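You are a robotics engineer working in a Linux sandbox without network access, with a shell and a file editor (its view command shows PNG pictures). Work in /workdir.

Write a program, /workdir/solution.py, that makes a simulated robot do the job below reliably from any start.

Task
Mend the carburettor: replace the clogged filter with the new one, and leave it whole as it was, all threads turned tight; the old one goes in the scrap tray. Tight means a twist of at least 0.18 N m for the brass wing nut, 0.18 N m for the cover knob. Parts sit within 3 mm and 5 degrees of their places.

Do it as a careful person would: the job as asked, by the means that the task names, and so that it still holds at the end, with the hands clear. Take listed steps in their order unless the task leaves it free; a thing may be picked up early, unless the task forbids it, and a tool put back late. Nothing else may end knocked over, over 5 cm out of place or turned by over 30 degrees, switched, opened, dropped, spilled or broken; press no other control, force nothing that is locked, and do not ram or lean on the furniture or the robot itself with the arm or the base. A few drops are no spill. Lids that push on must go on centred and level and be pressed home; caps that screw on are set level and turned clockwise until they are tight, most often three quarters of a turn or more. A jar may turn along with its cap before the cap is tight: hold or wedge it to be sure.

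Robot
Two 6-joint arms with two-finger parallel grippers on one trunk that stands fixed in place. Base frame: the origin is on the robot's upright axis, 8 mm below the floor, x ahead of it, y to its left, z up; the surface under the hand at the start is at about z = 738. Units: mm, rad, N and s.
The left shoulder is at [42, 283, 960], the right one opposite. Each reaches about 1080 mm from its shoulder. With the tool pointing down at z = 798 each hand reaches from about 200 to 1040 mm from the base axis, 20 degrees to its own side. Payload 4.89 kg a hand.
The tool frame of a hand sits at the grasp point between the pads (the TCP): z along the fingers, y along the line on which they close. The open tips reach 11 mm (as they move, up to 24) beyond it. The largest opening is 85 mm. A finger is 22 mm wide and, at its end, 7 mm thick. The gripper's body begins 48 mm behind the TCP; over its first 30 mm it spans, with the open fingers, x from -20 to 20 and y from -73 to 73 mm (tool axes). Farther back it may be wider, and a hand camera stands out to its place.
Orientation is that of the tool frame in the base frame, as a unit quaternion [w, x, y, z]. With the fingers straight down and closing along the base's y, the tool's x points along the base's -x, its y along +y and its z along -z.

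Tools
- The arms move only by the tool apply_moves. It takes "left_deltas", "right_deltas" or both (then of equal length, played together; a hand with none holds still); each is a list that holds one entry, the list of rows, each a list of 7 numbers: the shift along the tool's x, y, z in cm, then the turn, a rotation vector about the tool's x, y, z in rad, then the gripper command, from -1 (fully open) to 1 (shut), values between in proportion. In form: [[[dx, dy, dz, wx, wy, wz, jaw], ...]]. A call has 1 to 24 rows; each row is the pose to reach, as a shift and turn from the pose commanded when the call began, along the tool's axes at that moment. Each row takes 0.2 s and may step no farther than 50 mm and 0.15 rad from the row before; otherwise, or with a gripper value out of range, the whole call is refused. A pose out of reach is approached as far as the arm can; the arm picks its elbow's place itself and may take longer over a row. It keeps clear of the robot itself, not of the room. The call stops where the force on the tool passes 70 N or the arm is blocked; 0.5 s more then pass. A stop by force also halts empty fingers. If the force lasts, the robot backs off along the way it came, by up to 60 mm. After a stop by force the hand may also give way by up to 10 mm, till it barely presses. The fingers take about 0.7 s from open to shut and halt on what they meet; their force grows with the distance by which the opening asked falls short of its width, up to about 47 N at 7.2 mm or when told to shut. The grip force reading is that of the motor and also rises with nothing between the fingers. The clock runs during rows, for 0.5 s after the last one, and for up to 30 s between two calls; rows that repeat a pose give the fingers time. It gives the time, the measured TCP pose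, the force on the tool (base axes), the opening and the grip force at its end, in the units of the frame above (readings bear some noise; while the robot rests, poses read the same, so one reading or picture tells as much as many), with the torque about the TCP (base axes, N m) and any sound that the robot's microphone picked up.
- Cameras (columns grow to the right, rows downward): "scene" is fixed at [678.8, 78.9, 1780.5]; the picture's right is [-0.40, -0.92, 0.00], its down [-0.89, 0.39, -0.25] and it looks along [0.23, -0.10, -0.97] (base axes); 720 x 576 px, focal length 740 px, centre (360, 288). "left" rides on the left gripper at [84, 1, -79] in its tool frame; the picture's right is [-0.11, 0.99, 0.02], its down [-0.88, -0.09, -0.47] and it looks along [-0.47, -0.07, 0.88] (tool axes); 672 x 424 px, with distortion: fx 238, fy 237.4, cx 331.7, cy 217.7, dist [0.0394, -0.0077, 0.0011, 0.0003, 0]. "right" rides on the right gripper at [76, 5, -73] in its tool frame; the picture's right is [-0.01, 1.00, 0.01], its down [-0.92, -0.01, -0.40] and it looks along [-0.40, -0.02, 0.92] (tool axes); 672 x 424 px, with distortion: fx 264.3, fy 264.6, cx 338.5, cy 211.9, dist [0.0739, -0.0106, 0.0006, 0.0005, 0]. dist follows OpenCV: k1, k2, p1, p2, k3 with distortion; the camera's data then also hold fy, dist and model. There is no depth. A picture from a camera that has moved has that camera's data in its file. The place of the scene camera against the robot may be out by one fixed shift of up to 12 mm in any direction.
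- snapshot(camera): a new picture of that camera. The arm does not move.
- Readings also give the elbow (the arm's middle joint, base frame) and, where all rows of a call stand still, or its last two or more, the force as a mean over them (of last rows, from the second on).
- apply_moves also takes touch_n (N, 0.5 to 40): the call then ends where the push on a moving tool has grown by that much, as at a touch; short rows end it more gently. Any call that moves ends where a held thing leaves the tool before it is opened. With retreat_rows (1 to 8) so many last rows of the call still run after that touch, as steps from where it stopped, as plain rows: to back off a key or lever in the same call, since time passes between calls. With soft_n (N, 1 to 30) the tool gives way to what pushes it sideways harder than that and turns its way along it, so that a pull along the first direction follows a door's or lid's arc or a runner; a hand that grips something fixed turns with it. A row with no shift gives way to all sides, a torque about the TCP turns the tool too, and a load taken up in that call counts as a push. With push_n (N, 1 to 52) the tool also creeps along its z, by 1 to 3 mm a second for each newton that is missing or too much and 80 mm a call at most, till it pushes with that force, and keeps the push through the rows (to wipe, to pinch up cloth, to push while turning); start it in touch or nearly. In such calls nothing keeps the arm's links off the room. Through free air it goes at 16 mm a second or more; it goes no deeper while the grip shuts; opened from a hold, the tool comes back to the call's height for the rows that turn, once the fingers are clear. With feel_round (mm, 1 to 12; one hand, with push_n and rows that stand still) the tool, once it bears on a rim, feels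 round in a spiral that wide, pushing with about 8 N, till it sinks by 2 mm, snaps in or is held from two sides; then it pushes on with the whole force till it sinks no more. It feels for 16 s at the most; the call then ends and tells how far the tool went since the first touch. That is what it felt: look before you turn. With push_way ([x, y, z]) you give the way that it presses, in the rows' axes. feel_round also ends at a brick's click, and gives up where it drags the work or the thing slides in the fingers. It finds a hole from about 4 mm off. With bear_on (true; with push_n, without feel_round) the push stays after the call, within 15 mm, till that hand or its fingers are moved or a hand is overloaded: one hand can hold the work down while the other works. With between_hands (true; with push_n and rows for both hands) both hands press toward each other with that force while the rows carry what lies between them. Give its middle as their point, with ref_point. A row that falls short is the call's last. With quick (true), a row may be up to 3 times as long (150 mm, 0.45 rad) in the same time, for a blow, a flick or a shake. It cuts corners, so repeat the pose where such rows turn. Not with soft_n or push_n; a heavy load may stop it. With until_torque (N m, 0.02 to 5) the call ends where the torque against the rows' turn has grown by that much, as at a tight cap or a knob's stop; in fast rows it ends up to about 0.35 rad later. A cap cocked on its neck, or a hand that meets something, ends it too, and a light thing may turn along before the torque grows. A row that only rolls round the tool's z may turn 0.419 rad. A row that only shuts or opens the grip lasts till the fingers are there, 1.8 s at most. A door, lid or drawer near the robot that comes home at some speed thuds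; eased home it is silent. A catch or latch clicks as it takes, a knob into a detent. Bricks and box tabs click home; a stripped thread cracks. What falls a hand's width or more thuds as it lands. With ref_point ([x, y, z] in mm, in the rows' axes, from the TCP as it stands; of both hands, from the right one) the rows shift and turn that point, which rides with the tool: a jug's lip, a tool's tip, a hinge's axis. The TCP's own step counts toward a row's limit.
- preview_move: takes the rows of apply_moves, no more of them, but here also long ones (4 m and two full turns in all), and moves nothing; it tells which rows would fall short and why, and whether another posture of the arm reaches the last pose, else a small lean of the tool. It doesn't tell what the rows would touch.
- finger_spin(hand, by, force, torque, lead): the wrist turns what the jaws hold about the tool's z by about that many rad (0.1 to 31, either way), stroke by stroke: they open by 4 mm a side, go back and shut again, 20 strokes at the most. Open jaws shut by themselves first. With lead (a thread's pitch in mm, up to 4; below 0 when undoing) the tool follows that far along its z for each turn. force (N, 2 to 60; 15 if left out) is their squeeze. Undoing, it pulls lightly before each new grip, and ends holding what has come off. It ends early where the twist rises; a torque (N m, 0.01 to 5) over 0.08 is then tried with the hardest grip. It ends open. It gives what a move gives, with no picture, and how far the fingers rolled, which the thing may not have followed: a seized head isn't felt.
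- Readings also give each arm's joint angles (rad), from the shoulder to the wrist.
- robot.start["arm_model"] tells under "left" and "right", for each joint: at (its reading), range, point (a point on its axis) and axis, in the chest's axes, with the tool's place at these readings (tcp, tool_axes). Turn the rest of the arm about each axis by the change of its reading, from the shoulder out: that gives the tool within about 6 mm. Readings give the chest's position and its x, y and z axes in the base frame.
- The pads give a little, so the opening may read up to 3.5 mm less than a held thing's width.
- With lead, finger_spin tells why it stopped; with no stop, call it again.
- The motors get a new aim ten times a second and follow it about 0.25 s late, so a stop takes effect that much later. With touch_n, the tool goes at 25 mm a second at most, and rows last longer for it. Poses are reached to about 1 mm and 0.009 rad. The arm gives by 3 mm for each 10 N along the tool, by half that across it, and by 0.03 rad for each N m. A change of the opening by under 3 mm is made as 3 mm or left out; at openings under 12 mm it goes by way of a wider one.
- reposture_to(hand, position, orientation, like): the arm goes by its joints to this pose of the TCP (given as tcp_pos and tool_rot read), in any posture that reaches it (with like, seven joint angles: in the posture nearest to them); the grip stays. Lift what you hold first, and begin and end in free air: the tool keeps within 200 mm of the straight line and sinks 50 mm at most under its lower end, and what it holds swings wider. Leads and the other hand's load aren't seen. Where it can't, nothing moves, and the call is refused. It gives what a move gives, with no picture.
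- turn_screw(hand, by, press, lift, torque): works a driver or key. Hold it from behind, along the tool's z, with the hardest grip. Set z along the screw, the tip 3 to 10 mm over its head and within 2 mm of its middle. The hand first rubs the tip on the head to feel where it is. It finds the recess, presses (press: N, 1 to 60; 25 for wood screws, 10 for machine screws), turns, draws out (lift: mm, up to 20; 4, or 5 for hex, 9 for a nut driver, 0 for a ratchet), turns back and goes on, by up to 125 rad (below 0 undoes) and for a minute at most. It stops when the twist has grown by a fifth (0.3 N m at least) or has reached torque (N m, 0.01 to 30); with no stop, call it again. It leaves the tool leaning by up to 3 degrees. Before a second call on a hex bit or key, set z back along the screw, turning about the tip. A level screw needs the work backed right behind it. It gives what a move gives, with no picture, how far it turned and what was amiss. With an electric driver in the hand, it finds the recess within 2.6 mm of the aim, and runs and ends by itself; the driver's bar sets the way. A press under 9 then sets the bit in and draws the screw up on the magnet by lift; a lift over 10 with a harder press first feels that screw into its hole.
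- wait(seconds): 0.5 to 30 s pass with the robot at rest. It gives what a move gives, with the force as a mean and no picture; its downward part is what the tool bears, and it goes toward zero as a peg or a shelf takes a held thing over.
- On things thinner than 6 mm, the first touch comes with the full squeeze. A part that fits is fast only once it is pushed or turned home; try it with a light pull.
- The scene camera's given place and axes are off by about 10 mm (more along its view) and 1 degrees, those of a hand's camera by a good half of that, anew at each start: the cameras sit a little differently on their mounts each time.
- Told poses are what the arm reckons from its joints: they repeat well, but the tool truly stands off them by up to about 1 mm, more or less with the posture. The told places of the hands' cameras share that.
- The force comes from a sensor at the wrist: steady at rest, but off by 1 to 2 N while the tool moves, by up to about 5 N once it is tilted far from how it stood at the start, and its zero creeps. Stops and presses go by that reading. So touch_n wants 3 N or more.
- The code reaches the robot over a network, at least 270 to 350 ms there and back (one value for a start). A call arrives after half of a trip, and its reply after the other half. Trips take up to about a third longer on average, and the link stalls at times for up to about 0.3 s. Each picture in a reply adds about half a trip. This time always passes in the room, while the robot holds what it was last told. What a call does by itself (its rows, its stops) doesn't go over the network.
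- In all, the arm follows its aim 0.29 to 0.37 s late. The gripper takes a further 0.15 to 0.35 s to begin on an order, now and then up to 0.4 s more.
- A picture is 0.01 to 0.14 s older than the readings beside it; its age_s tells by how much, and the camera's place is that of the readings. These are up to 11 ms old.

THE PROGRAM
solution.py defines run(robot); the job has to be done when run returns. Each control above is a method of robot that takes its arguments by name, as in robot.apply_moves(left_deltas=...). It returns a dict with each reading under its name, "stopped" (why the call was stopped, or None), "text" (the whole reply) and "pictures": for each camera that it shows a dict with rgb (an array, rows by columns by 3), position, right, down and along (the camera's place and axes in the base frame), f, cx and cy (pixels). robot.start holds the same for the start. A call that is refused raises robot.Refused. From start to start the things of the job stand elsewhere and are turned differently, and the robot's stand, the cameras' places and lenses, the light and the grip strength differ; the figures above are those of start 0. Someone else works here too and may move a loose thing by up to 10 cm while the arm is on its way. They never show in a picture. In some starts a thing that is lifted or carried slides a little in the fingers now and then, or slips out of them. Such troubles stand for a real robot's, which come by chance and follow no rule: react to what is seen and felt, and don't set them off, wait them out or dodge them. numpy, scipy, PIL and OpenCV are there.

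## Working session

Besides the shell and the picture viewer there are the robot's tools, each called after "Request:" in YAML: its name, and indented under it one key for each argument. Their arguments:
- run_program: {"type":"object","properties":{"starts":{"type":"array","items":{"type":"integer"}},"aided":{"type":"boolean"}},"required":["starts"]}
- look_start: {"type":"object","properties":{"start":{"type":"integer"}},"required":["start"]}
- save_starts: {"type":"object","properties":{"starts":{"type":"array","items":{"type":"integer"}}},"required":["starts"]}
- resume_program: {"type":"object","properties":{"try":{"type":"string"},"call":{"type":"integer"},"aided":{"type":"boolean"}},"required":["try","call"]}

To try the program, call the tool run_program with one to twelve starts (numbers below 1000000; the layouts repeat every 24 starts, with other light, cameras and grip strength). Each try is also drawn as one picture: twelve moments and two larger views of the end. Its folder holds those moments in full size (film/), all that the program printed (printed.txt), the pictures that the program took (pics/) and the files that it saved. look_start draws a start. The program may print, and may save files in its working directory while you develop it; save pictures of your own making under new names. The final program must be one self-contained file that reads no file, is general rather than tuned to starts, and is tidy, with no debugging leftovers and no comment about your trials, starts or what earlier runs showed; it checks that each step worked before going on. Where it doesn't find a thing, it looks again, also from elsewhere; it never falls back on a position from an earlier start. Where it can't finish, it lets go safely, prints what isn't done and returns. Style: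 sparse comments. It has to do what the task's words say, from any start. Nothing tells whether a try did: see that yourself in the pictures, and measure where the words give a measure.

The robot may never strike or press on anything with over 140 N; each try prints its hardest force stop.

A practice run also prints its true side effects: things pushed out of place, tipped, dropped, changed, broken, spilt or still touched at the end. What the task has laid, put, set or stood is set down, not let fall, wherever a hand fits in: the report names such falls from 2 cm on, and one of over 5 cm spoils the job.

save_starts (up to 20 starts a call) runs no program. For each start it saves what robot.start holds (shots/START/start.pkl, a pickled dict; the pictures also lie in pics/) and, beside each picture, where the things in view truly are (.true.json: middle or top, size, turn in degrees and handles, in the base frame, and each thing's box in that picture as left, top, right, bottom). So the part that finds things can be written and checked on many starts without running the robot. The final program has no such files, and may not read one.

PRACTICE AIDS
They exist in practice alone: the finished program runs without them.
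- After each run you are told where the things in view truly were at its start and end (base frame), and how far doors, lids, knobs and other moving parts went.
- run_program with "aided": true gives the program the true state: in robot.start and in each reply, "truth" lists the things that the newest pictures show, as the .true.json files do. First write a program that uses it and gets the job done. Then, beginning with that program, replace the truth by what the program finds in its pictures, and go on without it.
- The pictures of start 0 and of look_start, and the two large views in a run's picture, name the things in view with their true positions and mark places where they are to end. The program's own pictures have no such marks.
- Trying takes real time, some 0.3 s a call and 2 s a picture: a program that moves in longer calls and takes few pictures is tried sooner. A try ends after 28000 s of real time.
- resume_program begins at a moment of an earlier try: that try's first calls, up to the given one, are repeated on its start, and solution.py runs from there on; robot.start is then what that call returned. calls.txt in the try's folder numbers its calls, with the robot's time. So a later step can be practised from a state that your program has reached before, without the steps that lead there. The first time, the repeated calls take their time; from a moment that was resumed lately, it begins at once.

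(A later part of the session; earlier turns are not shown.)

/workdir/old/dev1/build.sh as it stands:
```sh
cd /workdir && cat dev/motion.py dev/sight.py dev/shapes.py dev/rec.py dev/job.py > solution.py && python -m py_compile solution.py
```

```bash
cd /workdir && ls runs | tail -20 && wc -l src/*.py && cat src/e_job.py
```

```text
029_start110
029_start112
029_start113
029_start115
029_start96
029_start97
029_start98
029_start99
030_start200
030_start201
030_start202
030_start203
030_start204
030_start205
030_start206
030_start207
030_start208
030_start209
030_start210
030_start211
  227 src/a_motion.py
  125 src/b_shapes.py
  257 src/c_sight.py
  228 src/d_bench.py
  642 src/e_job.py
 1479 total


# The job

SHORTEST_THREAD = {"nut": 6.5, "knob": 4.5}
HALF_STROKE = {"nut": np.pi / 2, "knob": 2.7}
TIGHT = 0.38
TILTS = {
    "old filter": [0, 0.25, np.pi / 2],
    "new filter": [0, 0.25, np.pi / 2],
    "plate": [0, 0.3],
    "nut": [0, 0.6, 1.68, 2.2, np.pi],
    "cover": [0, 0.25, np.pi / 2, 2.23, np.pi],
    "knob": [0, 0.85, np.pi / 2, np.pi],
}
CAMERA_SPREAD = [4, 4, 4, 0.008, 0.008, 0.008, 1, 1, 0.005]


def redness(view):
    red, green, blue = np.moveaxis(view.rgb, -1, 0)
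    return ramp(red / (np.maximum(green, blue) + 8), 1.7, 2.3)


def circles(views, thing, radii, z):
    """Brightness along circles about the thing's axis, one row for each radius."""
    angle, radius = np.meshgrid(np.arange(0, TURN, 0.1), radii)
    points = thing.outward(np.dstack([radius * np.cos(angle), radius * np.sin(angle), np.full_like(angle, z)]))
    return np.hstack([sample(view.shades, view.project(points))[..., 2] for view in views])


def right_side_up(views, thing):
    """The outlines of plate and knob are alike either way up; the plate's ring and the knob's hole tell."""
    flipped = thing.moved(turn=thing.rot[:, 0] * np.pi)
    if thing.name == "plate":
        shade = circles(views, thing, np.arange(10, 23, 0.5), 7)
        lines = np.percentile(np.abs(shade[:-6] - 2 * shade[3:-3] + shade[6:]), 70, axis=1)
        return thing if lines.max() > 2.2 * (lines.min() + 0.005) else flipped
    if thing.name == "knob" and thing.tilt < 0.5:
        flipped = flipped.moved(thing.rot[:, 2] * 7.5 * thing.scale)
        hole, rim = np.median(circles(views, flipped, [1.2, 6], 0), 1)
        return flipped if hole < rim - 0.15 else thing
    return thing


def resting_poses(name, scale, tilt):
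    """The ways in which a part may lie at this tilt, over the origin."""
    upright = Thing(name, np.zeros(3), scale=scale)
    poses = upright.spins()
    if tilt % np.pi:
        poses = upright.spins(PERIOD.get(name, TURN) / 2)
    yaws = np.arange(24 if tilt % np.pi else 1) * TURN / 24
    poses = [pose.moved(turn=[0, tilt, 0]).moved(turn=UP * yaw) for pose, yaw in product(poses, yaws)]
    if "filter" in name and tilt > 1:  # Its ends are alike; the nearer one counts as its top.
        poses = [pose for pose in poses if pose.rot[0, 2] < 0.01]
    return [pose.moved(-pose.ground) for pose in poses]


class Job:
    def __init__(self, robot):
        self.robot = robot
        self.arms = [Arm(robot, "left"), Arm(robot, "right")]
        self.overhead = Camera(robot, "scene")
        self.bench = Bench()
        self.threads = {}
        self.first_views = []
        self.busy = None
        self.confirmed = None  # a part that a search found just where a single look had missed it
        self.attempt = 0

    # Getting about

    def nearest(self, point):
        return min(self.arms, key=lambda arm: apart(arm.base, point))

    def use(self, arm):
        """Draws back the other arm, or both."""
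        other = self.busy
        if other and other is not arm:
            self.rise(other)
            other.go_home()
        self.busy = arm

    def clear_height(self, arm):
        """Height of the TCP at which the hand and its load pass over everything."""
        highest = self.bench.level(CROWN + 6 if "knob" in self.bench.mounted else STUD)[2]
        return highest + 15 + max(20, arm.pos[2] - arm.load.ground[2] if arm.held else 0)

    def rise(self, arm):
        if arm.aim[2] < self.clear_height(arm) - 3:
            arm.move(at_height(arm.aim, self.clear_height(arm)))

    def travel(self, arm, pos, yaw, lean=0.0, opening=None):
        self.use(arm)
        if apart(pos, arm.aim) > 25 or abs(yaw - arm.yaw) + abs(lean - arm.lean) > 0.5:
            self.rise(arm)
            over = at_height(pos, max(pos[2], self.clear_height(arm)))
            swing = yaw - arm.heading(pos) - arm.twist
            if abs(swing) > 0.7 and not arm.held:
                if abs(arm.lean) > 0.05:
                    arm.move(lean=0)
                arm.roll(arm.twist + arm.heading(pos) - yaw)
            elif abs(swing) > 0.7 and max(abs(lean), abs(arm.lean)) > 0.4 and arm.reaches(over, yaw, 0):
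                arm.move(over, arm.heading(pos) + arm.twist, 0)
                arm.roll(arm.yaw - yaw)
            arm.move(over, yaw, lean, opening)
        miss = np.linalg.norm(pos - arm.aim) + 30 * (abs(yaw - arm.yaw) + abs(lean - arm.lean))
        if miss > 2 or opening not in (None, arm.opening):
            arm.move(pos, yaw, lean, opening)

    # Looking

    def survey(self, aside=0):
        """Views of the whole bench, from the hands and from overhead."""
        views = []
        for arm in self.arms:
            pos = np.array([680 - 40 * aside, arm.sign * (220 + 80 * aside), 1080])
            self.travel(arm, pos, 0.0, -0.5, 85)
            views.append(arm.camera.look(6))
        self.use(None)
        return [*views, self.overhead.look()]

    def get_bearings(self):
        bench, views = self.bench, self.survey(self.attempt % 3)
        covers = [point for _, point in sightings(views, "cover", 38, AHEAD[2] + np.arange(70, 140, 10))
                  if apart(point, self.nearest(point).base) < 980]
        if not covers:
            raise Trouble("the carburettor is not in sight")
        bench.base = Thing("base", at_height(covers[0], AHEAD[2]))
        for arm in sorted(self.arms, key=lambda arm: apart(arm.base, covers[0])):
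            self.calibrate(arm, arm is self.nearest(covers[0]))
        views = self.first_views = self.survey(self.attempt % 3)
        middle = bench.level(105)
        for _, point in sightings(views[2:], "cover", 38, [middle[2]])[:1]:
            if apart(point, middle) < 60:
                self.overhead.fix[:3] += views[2].told_axes @ (middle - point)
                views[2].adjust(self.overhead.fix)
        bench.map_room(views)
        bench.map_tray(views)
        filters = self.glimpses(views, "new filter")
        if not filters:
            raise Trouble("the new filter is not in sight")
        bench.note(Thing("new filter", at_height(filters[0], bench.table + 5), scale=bench.scale))

    def calibrate(self, arm, first):
        """Views the carburettor from all round and fits both it and the camera; the first hand also feels its top."""
        guess, crown = self.bench.base, self.bench.level(CROWN) + UP * self.bench.mounted["knob"]
        back = at_height(unit(arm.base[:2] - crown[:2]), 0)
        views = []
        for inward, twist, lean in [(90, 0, 0), *((0, twist, 0) for twist in TWISTS[::3]), (0, 2.7, 0.5)]:
            pos = crown + inward * back + (50 + inward / 4) * UP
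            self.travel(arm, pos, arm.heading(pos) + arm.sign * twist, lean, 85)
            views.append(arm.camera.look(6))

        def build(values):
            for view in views:
                view.adjust(values[:9])
            scale, slack = guess.scale + values[12], self.bench.mounted["knob"] + values[13]
            foot = crown + values[9:12] - UP * (CROWN * scale + slack)
            return [Thing("cover", foot + UP * SEAT["cover"] * scale, scale=scale),
                    Thing("base", foot, spin(UP * values[14]), scale),
                    Thing("knob", foot + UP * (SEAT["knob"] * scale + slack), spin(UP * values[15]), scale)]

        spread = [*CAMERA_SPREAD, 30, 30, 15 * first, 0.05 * first, 1.5 * first, 9, 9]
        values = fit(views, lambda v: build(v)[:1], spread, [40, 25, 12, 6], images=[redness(v) for v in views])[0]
        for n, name in ((1, "base"), (2, "knob")):
            things = build(values)
            values[13 + n] = max(things[n].spins(0.07), key=lambda thing: sum(
                likeness(view, thing, others=things[:2 - n], span=2.5)[0, 0] for view in views)).yaw
            values, shares, _ = fit(views, lambda v: build(v)[:n + 1], spread, [6, 3, 2, 1.5], values)
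        if shares.mean(1).min() < 0.45:
            raise Trouble("the views of the carburettor do not agree")
        if first:
            crown[2] = self.feel(arm, build(values)[2].top)
            values[11] = spread[11] = 0
            values = fit(views, build, spread, [4, 2, 1.5], values)[0]
            self.bench.base = build(values)[1]
            self.bench.mounted["knob"] += values[13]
        arm.camera.fix = values[:9]

    def feel(self, arm, point):
        """Height of the surface that was seen at the point."""
        pos = point + UP * tip_length(0)
        self.travel(arm, pos + 25 * UP, arm.heading(pos), 0, 0)
        arm.grip(0)
        if not (arm.move(pos + 4 * UP, touch_n=3) or arm.move(pos - 6 * UP, step=0.8, touch_n=3)):
            raise Trouble("the fingers did not meet the knob")
        return arm.pos[2] - tip_length(0)

    def track(self, view, *loads):
        """Follows the carburettor by its base plate."""
        bench, spread = self.bench, [3, 3, 0, 0, 0, 0.06]
        others = [*bench.stack(), *bench.loose.values(), *loads]
        base, quality = refine([view], bench.base, spread, others)
        if quality < 0.55:
            base, quality = recognise([view], bench.base.spins(0.1), lattice(105, step=3.5), spread, others)
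        if quality > 0.55:
            bench.base = base

    def match(self, views, guess):
        """The part near where it is expected, with the quality of the match."""
        others = [self.bench.body]
        if guess.name in TALL or apart(guess.pos, self.bench.base.pos) > 5:
            guesses = guess.spins() if guess.tilt < 0.4 else [guess]
            return recognise(views, guesses, lattice(16), [3, 3, 0.7, 0.02, 0.02, 0.2], others)
        shifts = lattice(0, np.arange(-4, 5) if guess.name in SHORTEST_THREAD else [0])
        return recognise(views, guess.spins(), shifts, [0.3, 0.3, 3 if len(shifts) > 1 else 0.7, 0, 0, 0.2], others)

    def locate(self, arm, name):
        if arm.lean > 0.8 or self.bench.where(name).tilt > 0.4:  # A single look would tell less than the last search.
            return self.bench.where(name)
        view = arm.camera.look()
        if name in self.bench.mounted:
            self.track(view)
        thing, quality = self.match([view], self.bench.where(name))
        if quality < 0.35:
            if name == self.confirmed and name in self.bench.loose:
                return self.bench.loose[name]
            raise Trouble(f"the {name} is not where it was")
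        self.bench.note(thing)
        return thing.levelled()

    def inspect(self, arm):
        """Sees how the part now sits in the fingers."""
        view = arm.camera.look()
        thing, quality = best(recognise([view], [arm.held.carried(*view.tool)], lattice(0, slides),
                                        [1, 0.3, 3, 0.01, 0.03, 0.2], [self.bench.body], tool_frame(arm.yaw))
                              for slides in (range(-2, 2), range(-7, -2), range(-12, -7)))
        if quality < 0.35 or thing.tilt > 0.13:
            raise Trouble(f"the {thing.name} has shifted in the fingers")
        arm.held = thing.gripped(*view.tool)
        self.track(view, thing)

    def glimpses(self, views, name, top=70):
        """Places round the carburettor that show the part's colour; those of other parts come last."""
        bench = self.bench
        radius, heights = max(13, bench.seated(name).radius), bench.table + np.arange(8, top, 12)
        others = [thing for thing in bench.loose.values() if thing.name != name]
        points = [point for _, point in sightings(views, name, radius, heights)
                  if apart(point, bench.base.pos) < 550 and apart(point, self.nearest(point).base) < 1100]
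        return sorted(points, key=lambda point: any(apart(point, thing.middle) < thing.radius for thing in others))

    def lying(self, views, name, point, shifts):
        """The part as it best seems to rest near the point, with the quality of the match."""
        bench, found = self.bench, []
        for tilt in TILTS[name]:
            guesses = [pose.moved(point) for pose in resting_poses(name, bench.scale, tilt)]
            thing, quality = recognise(views, guesses, shifts, [5, 5, 5, 0.1, 0.1, 0.2], bench.stack(name))
            thing = right_side_up(views, thing)
            found.append((thing, quality * (thing.ground[2] > bench.table - 4)))
        return best(found)

    def examine(self, name, spot):
        """Views a spot from three sides and gives the part, however it lies, with the quality of the match."""
        bench, arm, views = self.bench, self.nearest(spot), []
        cloud = bench.obstacles(name).data
        pos = at_height(spot, cloud[apart(cloud, spot) < 120, 2].max(initial=bench.table + 75) + 35)
        for twist in np.copysign(2.1, arm.twist) * np.array([1, 0, -1]):
            self.travel(arm, pos, arm.heading(pos) + twist, 0, 85)
            views.append(arm.camera.look(3))
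        found = []
        if apart(spot, bench.base.pos) < 100:
            self.track(views[1])
            for z in (0, 7) if name in SHORTEST_THREAD else (0,):
                found.append(self.match(views, Thing(name, bench.level(SEAT[name]) + z * UP, scale=bench.scale)))
        for view in views:
            view.mask_edges(bench.base, bench.stack(name))
        points = [point for point in self.glimpses(views, name, 150) if apart(point, spot) < 160][:3]
        if all(apart(point, spot) > 10 for point in points):
            points.append(spot)
        for point in points:
            floors = np.arange(-4, 125 if apart(point, bench.base.pos) < 50 else 13, 4)
            found.append(self.lying(views, name, at_height(point, bench.table), lattice(18, floors, 3)))
        point = at_height(best(found)[0].middle, bench.table)
        return best([*found, self.lying(views, name, point, lattice(6, (0, 12.4 * bench.scale), 1.2))])

    def search(self, name):
        """Finds a part again: where it was last, or where the bench looks different than at first."""
        last = self.bench.where(name)

        def spots():
            yield last.middle
            views = self.survey(self.attempt // 3)
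            for view, before in zip(views, self.first_views):
                view.keep_changes(before)
            yield from self.glimpses(views, name)[:4]

        for spot in spots():
            thing, quality = self.examine(name, spot)
            if quality > 0.4 and apart(thing.middle, spot) > 40:
                thing, quality = self.examine(name, thing.middle)
            if quality > (0.42 if name in TALL else 0.5):
                self.confirmed = name if apart(thing.middle, last.middle) < 3 else None
                return self.bench.note(thing)
        raise Trouble(f"the {name} is not to be found")
< truncated lines 322-325 >
...ne):
        """Sets the open fingers round the part, once it is seen to stay put."""
        thing, settled = self.bench.where(name), False
        for _ in range(5):
            grasp = self.bench.grasp(arm, thing, goal)
            if not grasp:
                raise Trouble(f"the {arm.side} hand does not get at the {name}")
            self.travel(arm, grasp.pos + 40 * UP, grasp.yaw, grasp.lean, gape(grasp.width))
            if settled:
                break
            before, thing = thing, self.locate(arm, name)
            settled = apart(before.middle, thing.middle) < 4
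        if not settled or arm.move(grasp.pos + 2 * UP, grasp.yaw, grasp.lean, touch_n=6):
            self.bench.blocked.append(grasp)
            raise Trouble(f"the fingers did not get round the {name}")
        arm.move(arm.aim + grasp.pos - arm.pos)
        arm.width = grasp.width
        before, thing = thing, self.locate(arm, name)
        if apart(before.middle, thing.middle) > 4:
            raise Trouble(f"the {name} has moved")
        return thing

    def take(self, arm, thing):
        self.confirmed = None
        if not -4 < arm.grip(arm.squeeze) - arm.width < (2 if thing.tilt < 0.06 else 9):
            raise Trouble(f"the fingers did not close on the {thing.name}")
        held = thing.gripped(arm.pos, arm.rot)
        axis = held.rot[:, 2]
        arm.held = held.moved([0, -held.middle[1], 0], np.cross(axis, axis * [1, 0, 1]))
        self.bench.loose.pop(thing.name, None)
        self.bench.blocked.clear()

    def let_go(self, arm):
        thing, arm.held = arm.load, None
        self.bench.note(thing)
        arm.grip(gape(arm.width))

    def handiest(self, name, goal=None):
        """The arm that best takes the part and brings it to the goal, if one does."""
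        thing = self.bench.where(name)
        grasps = {arm: self.bench.grasp(arm, thing, goal) for arm in self.arms}
        point = thing.pos if goal is None else goal
        return min((arm for arm in self.arms if grasps[arm]), default=None,
                   key=lambda arm: grasps[arm].cost + apart(arm.base, point) / 100)

    def pick(self, name, goal=None):
        arm = self.handiest(name, goal)
        if not arm:
            if name in self.bench.loose:
                self.draw_out(self.bench.loose[name])
            raise Trouble(f"no hand gets at the {name}")
        self.take(arm, self.approach(arm, name, goal))
        self.lift_off(arm)
        return arm

    def draw_out(self, thing):
        """Slides a part away from what it lies against."""
        arm = self.nearest(thing.middle)
        way = self.bench.way_out(arm, thing, self.bench.parking(self.arms))
        if way:
            begin, end, yaw, lean = way
            self.travel(arm, begin + 30 * UP, yaw, lean, 0)
            arm.move(begin - 5 * UP, step=3, touch_n=3.5)
            arm.press(4, pos=at_height(end, arm.aim[2]), step=5)

    def fetch(self, name, goal):
        """Takes the part upright for the goal; it is righted or handed on by way of the bench if need be."""
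        for _ in range(4):
            if self.bench.where(name).tilt < 0.07 and self.handiest(name, goal):
                return self.pick(name, goal)
            self.park(self.pick(name))
        raise Trouble(f"no hand can bring the {name} to its place")

    def lift_off(self, arm):
        """Draws the held part straight up if it is on the stud."""
        load, begin = arm.load, arm.aim
        way = self.bench.level(STUD)[2] + 8 - load.pos[2]
        if apart(load.pos, self.bench.base.pos) < 16 and way > 0 and arm.move(begin + way * UP, touch_n=9):
            arm.move(begin, touch_n=9)
            self.let_go(arm)
            raise Trouble(f"the {load.name} catches on the stud")
        self.bench.forget(load.name)

    def carry(self, arm, goal, above, *leans):
        """Brings the held part over the goal, at the first of the leans that allows it."""
        twist, obstacles = arm.yaw - arm.heading(arm.load.pos), self.bench.obstacles(point=goal)
        for lean in leans:
            pose = self.bench.delivery(arm, obstacles, arm.held, goal, twist, lean, arm.width)
            if pose:
                return self.travel(arm, pose[0] + above * UP, pose[1], lean)
        raise Trouble(f"the {arm.side} hand does not get the {arm.held.name} to its place")

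    def lower(self, arm, z):
        """Lowers the held part until it bears on something; gives its height over z."""
        if not arm.move(arm.aim + UP * (z - 10 - arm.load.ground[2]), step=3.5, touch_n=3.5):
            raise Trouble(f"nothing bears the {arm.held.name}")
        return arm.load.ground[2] - z

    def set_down(self, arm, place):
        name, slide = arm.held.name, self.lower(arm, place[2])
        if slide > 16:
            raise Trouble(f"something is in the way of the {name}")
        arm.held = arm.load.moved(-slide * UP).gripped(arm.pos, arm.rot)
        self.let_go(arm)
        arm.move(arm.aim + 40 * UP)
        if self.bench.where(name).tilt > 0.2 or arm.lean > 0.8:
            self.search(name)
        else:
            self.locate(arm, name)

    def park(self, arm):
        """Sets the held part on the bench, as nearly upright as the hand gets it."""
        place = self.bench.parking(self.arms, 90 if arm.load.tilt < 1.8 else 150)
        lean = np.clip(righted(arm.load, arm.yaw, arm.lean), LEANS[0], LEANS[-1])
        try:
            self.carry(arm, place, 30, lean, *LEANS[np.argsort(np.abs(LEANS - lean))])
            self.set_down(arm, place)
        finally:
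            if arm.held:
                self.bench.room[apart(GRID, place) < 50] = 0

    def steer(self, arm, point):
        """Brings a point of the tool's frame over the stud, sinking by up to 4.5 mm."""
        for _ in range(3):
            miss = at_height(self.bench.base.pos - arm.pos - arm.rot @ point, 0)
            if np.linalg.norm(miss) < 0.3:
                break
            arm.move(arm.aim + miss - 1.5 * UP)

    def put_on(self, name):
        """Brings the part over the stud and lowers it until it rests."""
        bench = self.bench
        arm = self.fetch(name, bench.level(STUD))
        for _ in range(3):
            self.carry(arm, bench.level(STUD), 13, arm.lean)
            self.inspect(arm)
            if apart(arm.load.pos, bench.base.pos) < 10 and arm.load.pos[2] > bench.level(STUD)[2] + 7:
                break
        rest = bench.level(SEAT[name])[2] + self.threads.get(name, 0)
        self.steer(arm, arm.held.pos)
        if name in TALL and not arm.move(arm.aim + UP * (rest + 24 - arm.load.pos[2]), touch_n=5):
            self.inspect(arm)
            self.steer(arm, arm.held.top if name == "cover" else arm.held.pos)
        leeway = np.clip((bench.level(STUD)[2] - rest) / 2, 2, 4)
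        for attempt in range(4):
            if self.lower(arm, rest) < leeway:
                return self.let_go(arm)
            self.inspect(arm)
            if arm.load.pos[2] - rest < leeway:
                return self.let_go(arm)
            if attempt % 2:
                arm.press(8, feel_round=4)
            else:
                arm.move(arm.aim + 7 * UP)
                self.steer(arm, arm.held.top if name == "cover" else arm.held.pos)
        raise Trouble(f"the {name} does not go over the stud")

    # Threads

    @contextmanager
    def steadied(self):
        """The idle hand holds the carburettor down by its base plate meanwhile."""
        helper = next(arm for arm in self.arms if arm is not self.busy)
        way = self.bench.steadying(helper)
        if not way:
            yield
            return
        start, pos, yaw, lean = way
        try:
            helper.roll(helper.yaw - helper.heading(helper.aim) - yaw + helper.heading(pos), opening=0)
            helper.move(start, yaw, lean)
            helper.move(pos + 10 * UP)
            if not helper.move(pos - 8 * UP, step=3, touch_n=5):
                raise Trouble("the fingers did not meet the base plate")
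            helper.press(20, bear_on=True)
            yield
        finally:
            if helper.aim[2] < start[2]:
                helper.move(helper.aim + 10 * UP)
                helper.move(start)
            helper.go_home()

    def regrip(self, arm, name, twist, look):
        """Opens and turns the wrist to about this twist; with a look, centres the fingers on the part anew."""
        turn = arm.twist - twist
        if name == "nut":
            turn = min((t for t in (-np.pi, 0, np.pi) if abs(arm.twist - t) < 2.7), key=lambda t: abs(t - turn))
        arm.roll(turn, opening=gape(arm.width - 7))
        if not look:
            return None
        thing = self.locate(arm, name)
        yaw = arm.yaw + (wrap(thing.yaw - arm.yaw, np.pi) if name == "nut" else 0)
        miss = grasp_point(self.bench.seated(name), HOLDS[name][0], yaw, 0, 0) - arm.pos
        if np.linalg.norm(miss) > 6:
            raise Trouble("the carburettor has moved")
        if np.linalg.norm(miss) > 0.8 or abs(yaw - arm.yaw) > 0.2:
            arm.move(arm.aim + miss, yaw, 0)
        return thing

    def comes_free(self, arm, thing):
        """Tries the nut or knob with a light pull."""
        self.take(arm, thing)
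        low, begin = arm.pos[2], arm.aim
        if not arm.move(begin + 5 * UP, step=2, touch_n=3.5) and arm.pos[2] > low + 3.5:
            return True
        arm.move(begin)
        arm.held = None
        return False

    def unscrew(self, name):
        bench, arm, half = self.bench, self.nearest(self.bench.base.pos), HALF_STROKE[name]
        self.approach(arm, name)
        turns = 0
        with self.steadied():
            for stroke in range(30):
                near = max(turns, bench.mounted[name]) + 2 * half / TURN > SHORTEST_THREAD[name]
                thing = self.regrip(arm, name, -half, near or stroke % 3 == 0)
                turn = max(half - arm.twist, 1.3)
                arm.roll(-turn, -turn / TURN, arm.squeeze, 0.4 if stroke else 0.15)
                turns += turn / TURN
                bench.mounted[name] += turn / TURN
                if near and self.comes_free(arm, thing.moved(UP * turn / TURN, UP * turn)):
                    break
            else:
                raise Trouble(f"the {name} does not come off")
        self.threads[name] = bench.mounted[name]
        self.lift_off(arm)
        return arm

    def tighten(self, arm, name):
        """Turns on in small steps; true once the thread is tight."""
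        self.regrip(arm, name, 1.0, True)
        zero, twists = arm.read("moment")[2], [0, 0]
        arm.grip(0)
        while min(twists[-2:]) < TIGHT and len(twists) < (22 if max(twists) > TIGHT / 2 else 12):
            arm.roll(0.08)
            twists.append(arm.read("moment")[2] - zero)
        return sorted(twists)[-2] > 0.72 * TIGHT

    def screw_on(self, name):
        bench, arm, half = self.bench, self.nearest(self.bench.base.pos), HALF_STROKE[name]
        self.approach(arm, name)
        with self.steadied():
            for stroke in range(30):
                self.regrip(arm, name, half - 0.3, stroke % 3 == 0)
                turn = max(half + arm.twist, 0.3)
                step = 0.25 if bench.mounted[name] < turn / TURN + 1 else 0.4
                if not arm.roll(turn, turn / TURN, arm.squeeze, step, until_torque=0.15):
                    bench.mounted[name] -= turn / TURN
                elif self.tighten(arm, name):
                    return arm.grip(gape(arm.width))
        raise Trouble(f"the {name} does not get tight")

    # Steps

    def take_off(self, name):
        if name in self.bench.mounted:
            self.park(self.unscrew(name) if name in SHORTEST_THREAD else self.pick(name))
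        elif apart(self.bench.where(name).middle, self.bench.base.pos) < 120:
            self.park(self.pick(name))

    def scrap(self, name):
        bench = self.bench

        def inside():
            thing = bench.where(name)
            depth = bench.tray.flat[apart(GRID, thing.middle).argmin()]
            return depth > thing.radius and thing.ground[2] < bench.table + 12

        bench.map_tray(self.survey(self.attempt % 3))
        if inside():
            return
        place = bench.tray_place(self.nearest(GRID.reshape(-1, 3)[bench.tray.argmax()]))
        arm = self.fetch(name, place)
        self.carry(arm, place, 36, arm.lean)
        if bench.tray_moved(arm.camera.look()):
            raise Trouble("the scrap tray has moved")
        self.set_down(arm, place)
        if bench.tray_moved(arm.camera.look()) or not inside():
            raise Trouble(f"the {name} is not in the scrap tray")

    def put_back(self, name):
        bench = self.bench
        if not self.attempt and (name == "new filter" or bench.where(name).tilt > 0.4):
            self.search(name)
        if name not in bench.mounted:
            self.put_on(name)
        if name in SHORTEST_THREAD:
            self.screw_on(name)
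        arm = self.busy
        arm.move(arm.aim + 30 * UP)
        miss = self.locate(arm, name).pos - bench.level(SEAT[name])
        if np.linalg.norm(miss) > 2.7:
            self.take_off(name)
            raise Trouble(f"the {name} did not sit in its place")

    def free_hands(self):
        """Sets down what is held and draws the open fingers up."""
        arm = self.busy
        if not arm:
            return
        arm.resync()
        if arm.dropped:
            self.bench.note(arm.dropped)
            arm.dropped = None
        if arm.held:
            self.lift_off(arm)
            self.park(arm)
        elif arm.width and arm.opening < gape(arm.width):
            arm.grip(gape(arm.width))
        self.rise(arm)

    def withdraw(self):
        self.free_hands()
        self.use(None)

    def persist(self, step, *names):
        """Runs a step; after trouble, frees the hands, finds the part again and starts the step anew."""
        for self.attempt in range(9):
            try:
                if self.attempt:
                    self.free_hands()
                    for name in names:
                        self.search(name)
                step(*names)
                return True
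            except (Trouble, self.robot.Refused) as trouble:
                print(f"Trouble: {trouble}")
        return False

    def work(self):
        parts = ["knob", "cover", "nut", "plate"]
        steps = [(self.get_bearings,), *((self.take_off, name) for name in parts), (self.scrap, "old filter"),
                 *((self.put_back, name) for name in ("new filter", *parts[::-1]))]
        while steps and self.persist(*steps[0]):
            del steps[0]
        self.persist(self.withdraw)
        for step, *names in steps:
            print("Not done:", step.__name__.replace("_", " "), *names)
        if not steps:
            print("The filter is changed, both threads are tight, and the old filter is in the scrap tray.")


def run(robot):
    Job(robot).work()
```

```bash
cd /workdir && cat src/c_sight.py && cat dev/evcal.py && cat dev/ev.py && cat dev/build.sh
```

```text
# Sight

CELL = 3.0
AHEAD = np.array([850.0, 0.0, 735.0])
GRID = np.dstack(np.meshgrid(np.arange(300, 1150, CELL), np.arange(-750, 750, CELL), 0.0))

# Ranges of log(red / green), log(green / blue) and log(brightness), less the cast that the bench's wood shows.
CAST = np.array([0.55, 0.3, 1.0])
COLOURS = {
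    "wood": [(-0.04, 0.04), (-0.07, 0.05), (-0.6, 0.3)],
    "tray": [(-1.0, -0.22), (0.06, 0.7), (-1.9, 0.1)],
    "cover": [(0.9, 3.0), (-0.6, 0.75), (-1.3, 0.6)],
    "new filter": [(0.0, 0.95), (0.42, 2.2), (-0.9, 0.6)],
    "old filter": [(0.2, 0.52), (0.05, 0.55), (-1.7, -0.15)],
    "nut": [(0.0, 0.36), (0.38, 1.7), (-1.1, 0.6)],
    "plate": [(-0.2, 0.04), (-0.2, 0.05), (-0.5, 0.8)],
    "knob": [(-0.2, 0.05), (-0.2, 0.06), (-1.9, -0.3)],
    "base": [(-0.25, 0.05), (-0.3, 0.06), (-1.9, -0.2)],
}


def contrast(name, step):
    """Size of a step in colour; on the glossy cover, steps in plain brightness are highlights."""
    return np.linalg.norm(step - (name == "cover") * step.mean(-1, keepdims=True), axis=-1)


class View:
    """A picture with the camera that took it."""

    def __init__(self, picture, fix=np.zeros(9), wood=np.zeros(3)):
        self.rgb = cv2.GaussianBlur(np.asarray(picture["rgb"], np.float32), (0, 0), 0.7)
        red, green, blue = logs = np.log(np.moveaxis(self.rgb, -1, 0) + 6)
        self.shades = np.dstack([red - green, green - blue, logs.max(0)])
        self.wood, self.tints, self.fresh = wood, {}, 1
        self.told_eye = np.array(picture["position"], float)
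        self.told_axes = np.array([picture[axis] for axis in ("right", "down", "along")], float)
        self.told_focal = np.array([picture["f"], picture.get("fy", picture["f"])], float)
        self.told_centre = np.array([picture["cx"], picture["cy"]], float) - 0.5
        self.dist = np.array(picture.get("dist", np.zeros(5)), float)
        self.adjust(fix)
        self.clear = np.zeros(self.rgb.shape[:2], np.uint8)
        self.clear[3:-3, 3:-3] = 1

    def adjust(self, fix):
        self.eye = self.told_eye + fix[:3] @ self.told_axes
        self.axes = spin(fix[3:6]) @ self.told_axes
        self.centre = self.told_centre + fix[6:8]
        self.focal = self.told_focal * (1 + fix[8])

    def bend(self, flat):
        k1, k2, p1, p2, k3 = self.dist
        x, y = flat[..., 0], flat[..., 1]
        r2 = np.minimum(x * x + y * y, 3.5)
        gain = 1 + r2 * (k1 + r2 * (k2 + r2 * k3))
        return np.stack([x * gain + 2 * p1 * x * y + p2 * (r2 + 2 * x * x),
                         y * gain + 2 * p2 * x * y + p1 * (r2 + 2 * y * y)], -1)

    def project(self, points):
        local = (points - self.eye) @ self.axes.T
        flat = np.clip(local[..., :2] / np.maximum(local[..., 2:], 1.0), -8, 8)
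        return self.bend(flat) * self.focal + self.centre

    def mask_fingers(self, pos, rot, gap, margin):
        self.tool = pos, rot
        for side in (-1, 1):
            sections = self.project(finger_sections(gap, side, margin) @ rot.T + pos).round().astype(np.int32)
            for pair in zip(sections, sections[1:]):
                cv2.fillConvexPoly(self.clear, cv2.convexHull(np.vstack(pair)), 0)

    def mask_edges(self, thing, others):
        for x, y in self.edges(thing, others)[1].round():
            cv2.circle(self.clear, (int(x), int(y)), 3, 0, -1)

    def keep_changes(self, before):
        """Leaves out what an earlier picture from the same place shows alike."""
        if np.linalg.norm(self.told_eye - before.told_eye) < 10:
            low, high = (bound(before.rgb, np.ones((5, 5))) for bound in (cv2.erode, cv2.dilate))
            self.fresh = ramp(np.maximum(low - self.rgb, self.rgb - high).max(-1), 3, 10)

    def tint(self, name):
        """How well each pixel has the thing's colour, from 0 to 1."""
        if name not in self.tints:
            cast, where = (1, self.clear) if name == "wood" else (CAST, (self.clear - self.tint("wood")) * self.fresh)
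            low, high = np.float32(np.transpose(COLOURS[name]) + cast * self.wood)
            self.tints[name] = ramp(np.minimum(self.shades - low, high - self.shades).min(-1), -0.06, 0) * where
        return self.tints[name]

    def unhidden(self, points, things):
        steps = np.concatenate([np.arange(1.5, 20, 1.5), np.arange(20, 190, 4.0)])
        rays = points[:, None] + unit(self.eye - points)[:, None] * steps[:, None]
        seen = sample(self.clear, self.project(points)[None])[0] > 0
        for thing in things:
            for solid in thing.solids:
                seen[seen] = ~solid.contains(thing.inward(rays[seen])).any(1)
        return seen

    def edges(self, thing, others=()):
        """The thing's edge points in sight: in its own axes, as pixels, their normals, and if on its outline."""
        eye = thing.inward(self.eye)
        local, ways, outs, limb = map(np.concatenate, zip(*(solid.edges(eye) for solid in thing.solids)))
        pixels, ahead, aside = (self.project(thing.outward(local + 0.1 * step)) for step in (0, ways, outs))
        normals = unit(ahead - pixels)[:, ::-1] * [1, -1]
        normals *= np.sign(np.sum(normals * (aside - pixels), 1))[:, None]
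        grown = [other.moved(growth=0.04) for other in others if other is not thing]
        seen = self.unhidden(thing.outward(local), [thing, *grown])
        return local[seen], pixels[seen], normals[seen], limb[seen]

    def seek(self, name, pixels, normals, reach, image=None):
        """Offset along each normal to the best edge, and its strength; a given image has to fall outward."""
        offsets = np.arange(-reach - 1, reach + 1.1, 0.5)
        strip = sample(self.rgb if image is None else image, pixels[:, None] + normals[:, None] * offsets[:, None])
        slope = strip[:, :-2] - strip[:, 2:]
        slope = contrast(name, slope) if image is None else np.maximum(slope, 0) * 60
        left, middle, right = slope[:, :-2], slope[:, 1:-1], slope[:, 2:]
        peaks = middle * ((middle >= left) & (middle > right))
        index = np.argmax(peaks * np.exp(-(offsets[2:-2] / reach) ** 2), 1)
        pick = np.arange(len(index)), index
        fine = (left - right)[pick] / np.minimum((left - 2 * middle + right)[pick], -1e-6) / 4
        return offsets[2:-2][index] + np.clip(fine, -0.5, 0.5), peaks[pick]


class Camera:
    """A camera, with the correction of its told place and the colour in which it shows the bench."""

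    def __init__(self, robot, name, arm=None):
        self.robot, self.name, self.arm = robot, name, arm
        self.fix, self.wood = np.zeros(9), np.zeros(3)
        picture = robot.start["pictures"][name]
        if arm:
            view = View(picture)
            self.bracket = view.axes @ (arm.pos - view.eye), view.axes @ arm.rot
        view = self.look(6, picture)
        pixels = view.project(AHEAD + lattice(200, step=10)[None] * [1, 2, 1])
        self.wood = np.median(sample(view.shades, pixels)[sample(view.clear, pixels) > 0], 0)

    def look(self, margin=1.5, picture=None):
        view = View(picture or self.robot.snapshot(camera=self.name)["pictures"][self.name], self.fix, self.wood)
        if self.arm:
            pos, rot = self.bracket
            view.mask_fingers(view.told_eye + pos @ view.told_axes, view.told_axes.T @ rot, self.arm.gap, margin)
        return view


def sample(image, pixels):
    if not pixels.size:
        return np.zeros(pixels.shape[:2] + image.shape[2:])
    return cv2.remap(image, pixels.astype(np.float32), None, cv2.INTER_LINEAR)


def fit(views, build, spread, reaches, start=None, others=(), images=None):
    """Fits the edges of the things that build(values) sets up; spread is how far the values may stray from 0.

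    Gives the values and, per view and thing, the share of its edge points that were met and their number."""
    spread = np.array(spread, float)
    values = np.zeros(len(spread)) if start is None else np.array(start, float)
    free = np.flatnonzero(spread)
    for reach in reaches:
        things, marks = build(values), []
        for k, view in enumerate(views):
            for n, thing in enumerate(things):
                local, pixels, normals, limb = view.edges(thing, [*things, *others])
                offset, strength = view.seek(thing.name, pixels, normals, reach, images and images[k])
                weight = ramp(strength, 2.5, 9.0) * (limb if images else 1)
                marks.append((view, n, local, pixels + normals * offset[:, None], normals, weight))

        def misses(trial):
            placed = build(trial)
            return np.concatenate([np.sum((view.project(placed[n].outward(local)) - goal) * normals, 1)
                                   for view, n, local, goal, normals, _ in marks])

        weights, noise = np.concatenate([mark[-1] for mark in marks]), reach / 4
        miss = misses(values)
        slopes = np.stack([(misses(values + nudge / 1e3) - miss) * 1e3 for nudge in np.diag(spread)[free]], 1)
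        change = np.zeros(len(free))
        for softness in (3, 2, 1, 1):
            trust = weights / (1 + ((miss + slopes @ change) / (noise * softness)) ** 2) ** 2 / (2 * noise) ** 2
            change = -np.linalg.solve(slopes.T * trust @ slopes + np.eye(len(free)),
                                      slopes.T @ (trust * miss) + values[free] / spread[free])
        values[free] += change * spread[free]
    met = (np.abs(misses(values)) < 0.8) * weights
    parts = np.split(met, np.cumsum([len(mark[-1]) for mark in marks])[:-1])
    counts = np.reshape([len(part) for part in parts], (len(views), -1))
    return values, np.reshape([part.sum() for part in parts], counts.shape) / np.maximum(counts, 1), counts


def likeness(view, thing, shifts=np.zeros((1, 3)), others=(), span=1.0):
    """For each shift of the thing: how well the picture has its edges, and its colour."""
    local, _, normals, _ = view.edges(thing, others)
    inside = thing.outward(np.vstack([solid.front(thing.inward(view.eye)) for solid in thing.solids]))
    inside = inside[::len(inside) // 80 | 1]
    inside = inside[view.unhidden(inside, [thing, *others])]
    if min(len(local), len(inside)) < 8:
        return np.zeros((2, len(shifts)))
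    skip = len(local) // 100 + 1
    pixels, normals = view.project(thing.outward(local[::skip]) + shifts[:, None]), normals[::skip]
    step = sample(view.rgb, pixels + span * normals) - sample(view.rgb, pixels - span * normals)
    return np.array([np.mean(np.tanh(contrast(thing.name, step) / 50) * sample(view.clear, pixels), 1),
                     np.mean(sample(view.tint(thing.name), view.project(inside + shifts[:, None])), 1)])


def refine(views, thing, spread, others=(), axes=np.eye(3)):
    """Fits the thing's shift and turn in the given axes; gives it with the quality of the match."""
    idle = thing.rot[:, 2] * (thing.name not in PERIOD)

    def build(values):
        turn = axes @ values[3:6]
        return [thing.moved(axes @ values[:3], turn - idle * (idle @ turn), values[6])]

    values, shares, counts = fit(views, build, [*spread, 0.1 / thing.radius], [4, 2.5, 1.5, 1.5], others=others)
    found = build([*values[:6], 0])[0]
    least = 0 if thing.name == "base" else 0.65  # share of the edges that has to be in sight
    colour = max(likeness(view, found, others=others)[1, 0] for view in views)
    whole = sum(len(view.edges(found)[0]) for view in views)
    return found, np.sum(shares * counts) / max(counts.sum(), whole * least, 50) * ramp(colour, 0.1, 0.35)


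def recognise(views, guesses, shifts, spread, others=(), axes=np.eye(3)):
    """Tries the guessed poses at all shifts, refines the likeliest, and gives the best with its quality."""
    tried = []
    for guess in guesses:
        edges, colour = np.mean([likeness(view, guess, shifts, others, 1.8) for view in views], 0)
        scores = edges * (0.3 + colour)
        tried.append((scores.max(), guess.moved(shifts[scores.argmax()])))
    tried.sort(key=lambda entry: -entry[0])
    return best(refine(views, thing, spread, others, axes) for _, thing in tried[:2 + len(tried) // 12])


def best(matches):
    return max(matches, key=lambda match: match[1])


def lattice(across, upright=(0,), step=2.0):
    line = np.arange(-(across // step), across // step + 1) * step
    return np.array(list(product(line, line, upright)), float)


def plan_view(views, name, z):
    """For each cell of the grid at height z, the share of the views that show the thing's colour there."""
    pixels = [view.project(GRID + z * UP) for view in views]
    tinted = sum(sample(view.tint(name), place) for view, place in zip(views, pixels))
    seen = sum(sample(view.clear, place) for view, place in zip(views, pixels))
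    return tinted / np.maximum(seen, min(2, len(views)))


def sightings(views, name, radius, heights):
    """Patches of the thing's colour and size, as (strength, point), the strongest first."""
    found = []
    for z in heights:
        plan = plan_view(views, name, z) ** 2
        inner, outer = (ndimage.gaussian_filter(plan, share * radius / CELL) for share in (0.5, 1.3))
        peaks = (inner - outer == ndimage.maximum_filter(inner - outer, 15)) & (inner - outer > 0.08)
        found += zip((inner - outer)[peaks], GRID[peaks] + z * UP)
    found.sort(key=lambda entry: -entry[0])
    return [(strength, point) for k, (strength, point) in enumerate(found)
            if all(apart(point, other) > radius + 10 for _, other in found[:k])]
exec(open('/workdir/dev/ev.py').read())
import re,types
if sys.argv[1]=='0': contrast=lambda n,s:np.linalg.norm(s,axis=-1)
_fit=fit
def fit(*a,**k):
    global SH
    r=_fit(*a,**k); SH=r[1]; return r
for d in [x[:-10] for x in sorted(glob.glob('runs/%s_*/shots.pkl'%sys.argv[2]))]:
    S=load(d); L=[s for s in S if 'calibrate' in s['tag']][:7]; j=mkjob(L[0]); it=iter(L)
    j.travel=lambda *a,**k:None; z=float(re.search(r'= feel.* ([\d.]+)\n',open(d+'/log.txt').read())[1]); j.feel=lambda *a:z
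    arm=types.SimpleNamespace(base=np.zeros(3),sign=1,heading=lambda p:0,camera=types.SimpleNamespace(look=lambda m:V(next(it),m)))
    j.calibrate(arm,True); t=L[-1]['T']['mower carburettor']; b=j.bench.base
    print(d[-7:],(b.pos-[*t['centre'][:2],t['foot_top_z'][0]]).round(1),'stud top %.1f'%(b.pos[2]+146*b.scale-t['foot_top_z'][1]),'%.4f'%b.scale,SH.mean(0),'%.2f'%SH.mean(1).min())
exec(open('/workdir/dev/off.py').read())
import sys,collections
def cases(pat,names=None):
    for d in [x[:-10] for x in sorted(glob.glob('runs/%s_*/shots.pkl'%pat))]:
        S=load(d)
        for k,s in enumerate(S):
            if not s.get('stack') or not s.get('truth'): continue
            top=s['stack'][-1]
            if top.startswith('inspect'): kind,name='held',s['held']['name']
            elif top.startswith('locate'):
                name=top[top.index(' ')+1:-1]; kind='mounted' if name in s['mounted'] else 'loose'
            else: continue
            if names and name not in names: continue
            tt=[x for x in s['truth'] if x['name']==TRUE[name] and 'tilt' in x]
            if not tt or tt[0]['tilt']>3: continue
            s['id']='%s:%d'%(d.split('/')[1].replace('_start','/'),k)
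            yield s,kind,name,tru(s,name)
class FakeCam:
    def __init__(s,v): s.v=v
    def look(s,*a): return s.v
def mkjob(s):
    j=Job.__new__(Job); b=j.bench=Bench(); b.base=TH(s['base']); b.mounted=dict(s['mounted']); b.loose={k:TH(t) for k,t in s['loose'].items()}; j.threads={}; j.attempt=0
    return j
def one(s,kind,name,t,v,rng):
    j=mkjob(s); b=j.bench
    if kind=='held':
        h=TH(s['held']); h=h.moved(UP*(t.pos[2]-h.pos[2]+rng.uniform(-0.7,3)))
        yaw=np.arctan2(-s['tool'][1][0,1],s['tool'][1][1,1])
        return recognise([v],[h],lattice(0,np.arange(-12,2)),[1,0.3,3,0.01,0.03,0.2],[b.body],tool_frame(yaw))
    g=b.where(name)
    if apart(g.pos,t.pos)>14: return None,0
    if name not in SHORTEST_THREAD and kind=='mounted': b.mounted[name]=0
    if kind=='mounted': j.track(v)
    return j.match([v],b.where(name))
def evaluate(C,verbose=0):
    R=collections.defaultdict(list); rng=np.random.default_rng(0); out=[]
    for s,kind,name,t in C:
        v=V(s); f,q=one(s,kind,name,t,v,rng)
        if f is None: continue
        yaw=np.arctan2(-s['tool'][1][0,1],s['tool'][1][1,1]); e=(f.middle-t.middle)@(tool_frame(yaw)*[1,1,-1])
        R[name,kind].append([*e,f.tilt,q]); out.append((s,kind,name,t,f,q,e))
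    for k in sorted(R):
        a=np.array(R[k]); print('%-11s %-8s n%3d'%(*k,len(a)),'mean',a[:,:3].mean(0).round(1),'sd',a[:,:3].std(0).round(2),'max',np.abs(a[:,:3]).max(0).round(1),'tilt %.3f'%a[:,3].max(),'q',np.percentile(a[:,4],[0,5,50]).round(2))
    return out
def show(out,key,n=12,z=1.4,half=130):
    o=sorted(out,key=key)[:n]
    sheet([draw(V(s),[f],z=z,half=half,others=[mkjob(s).bench.body]) for s,kind,name,t,f,q,e in o],4,labels=['%s q%.2f %s'%(s['id'],q,e.round(1)) for s,kind,name,t,f,q,e in o])
cd /workdir && cat src/*.py dev/rec.py dev/hooks.py $* > solution.py && python -m py_compile solution.py && python -m pyflakes solution.py 2>/dev/null | head
```

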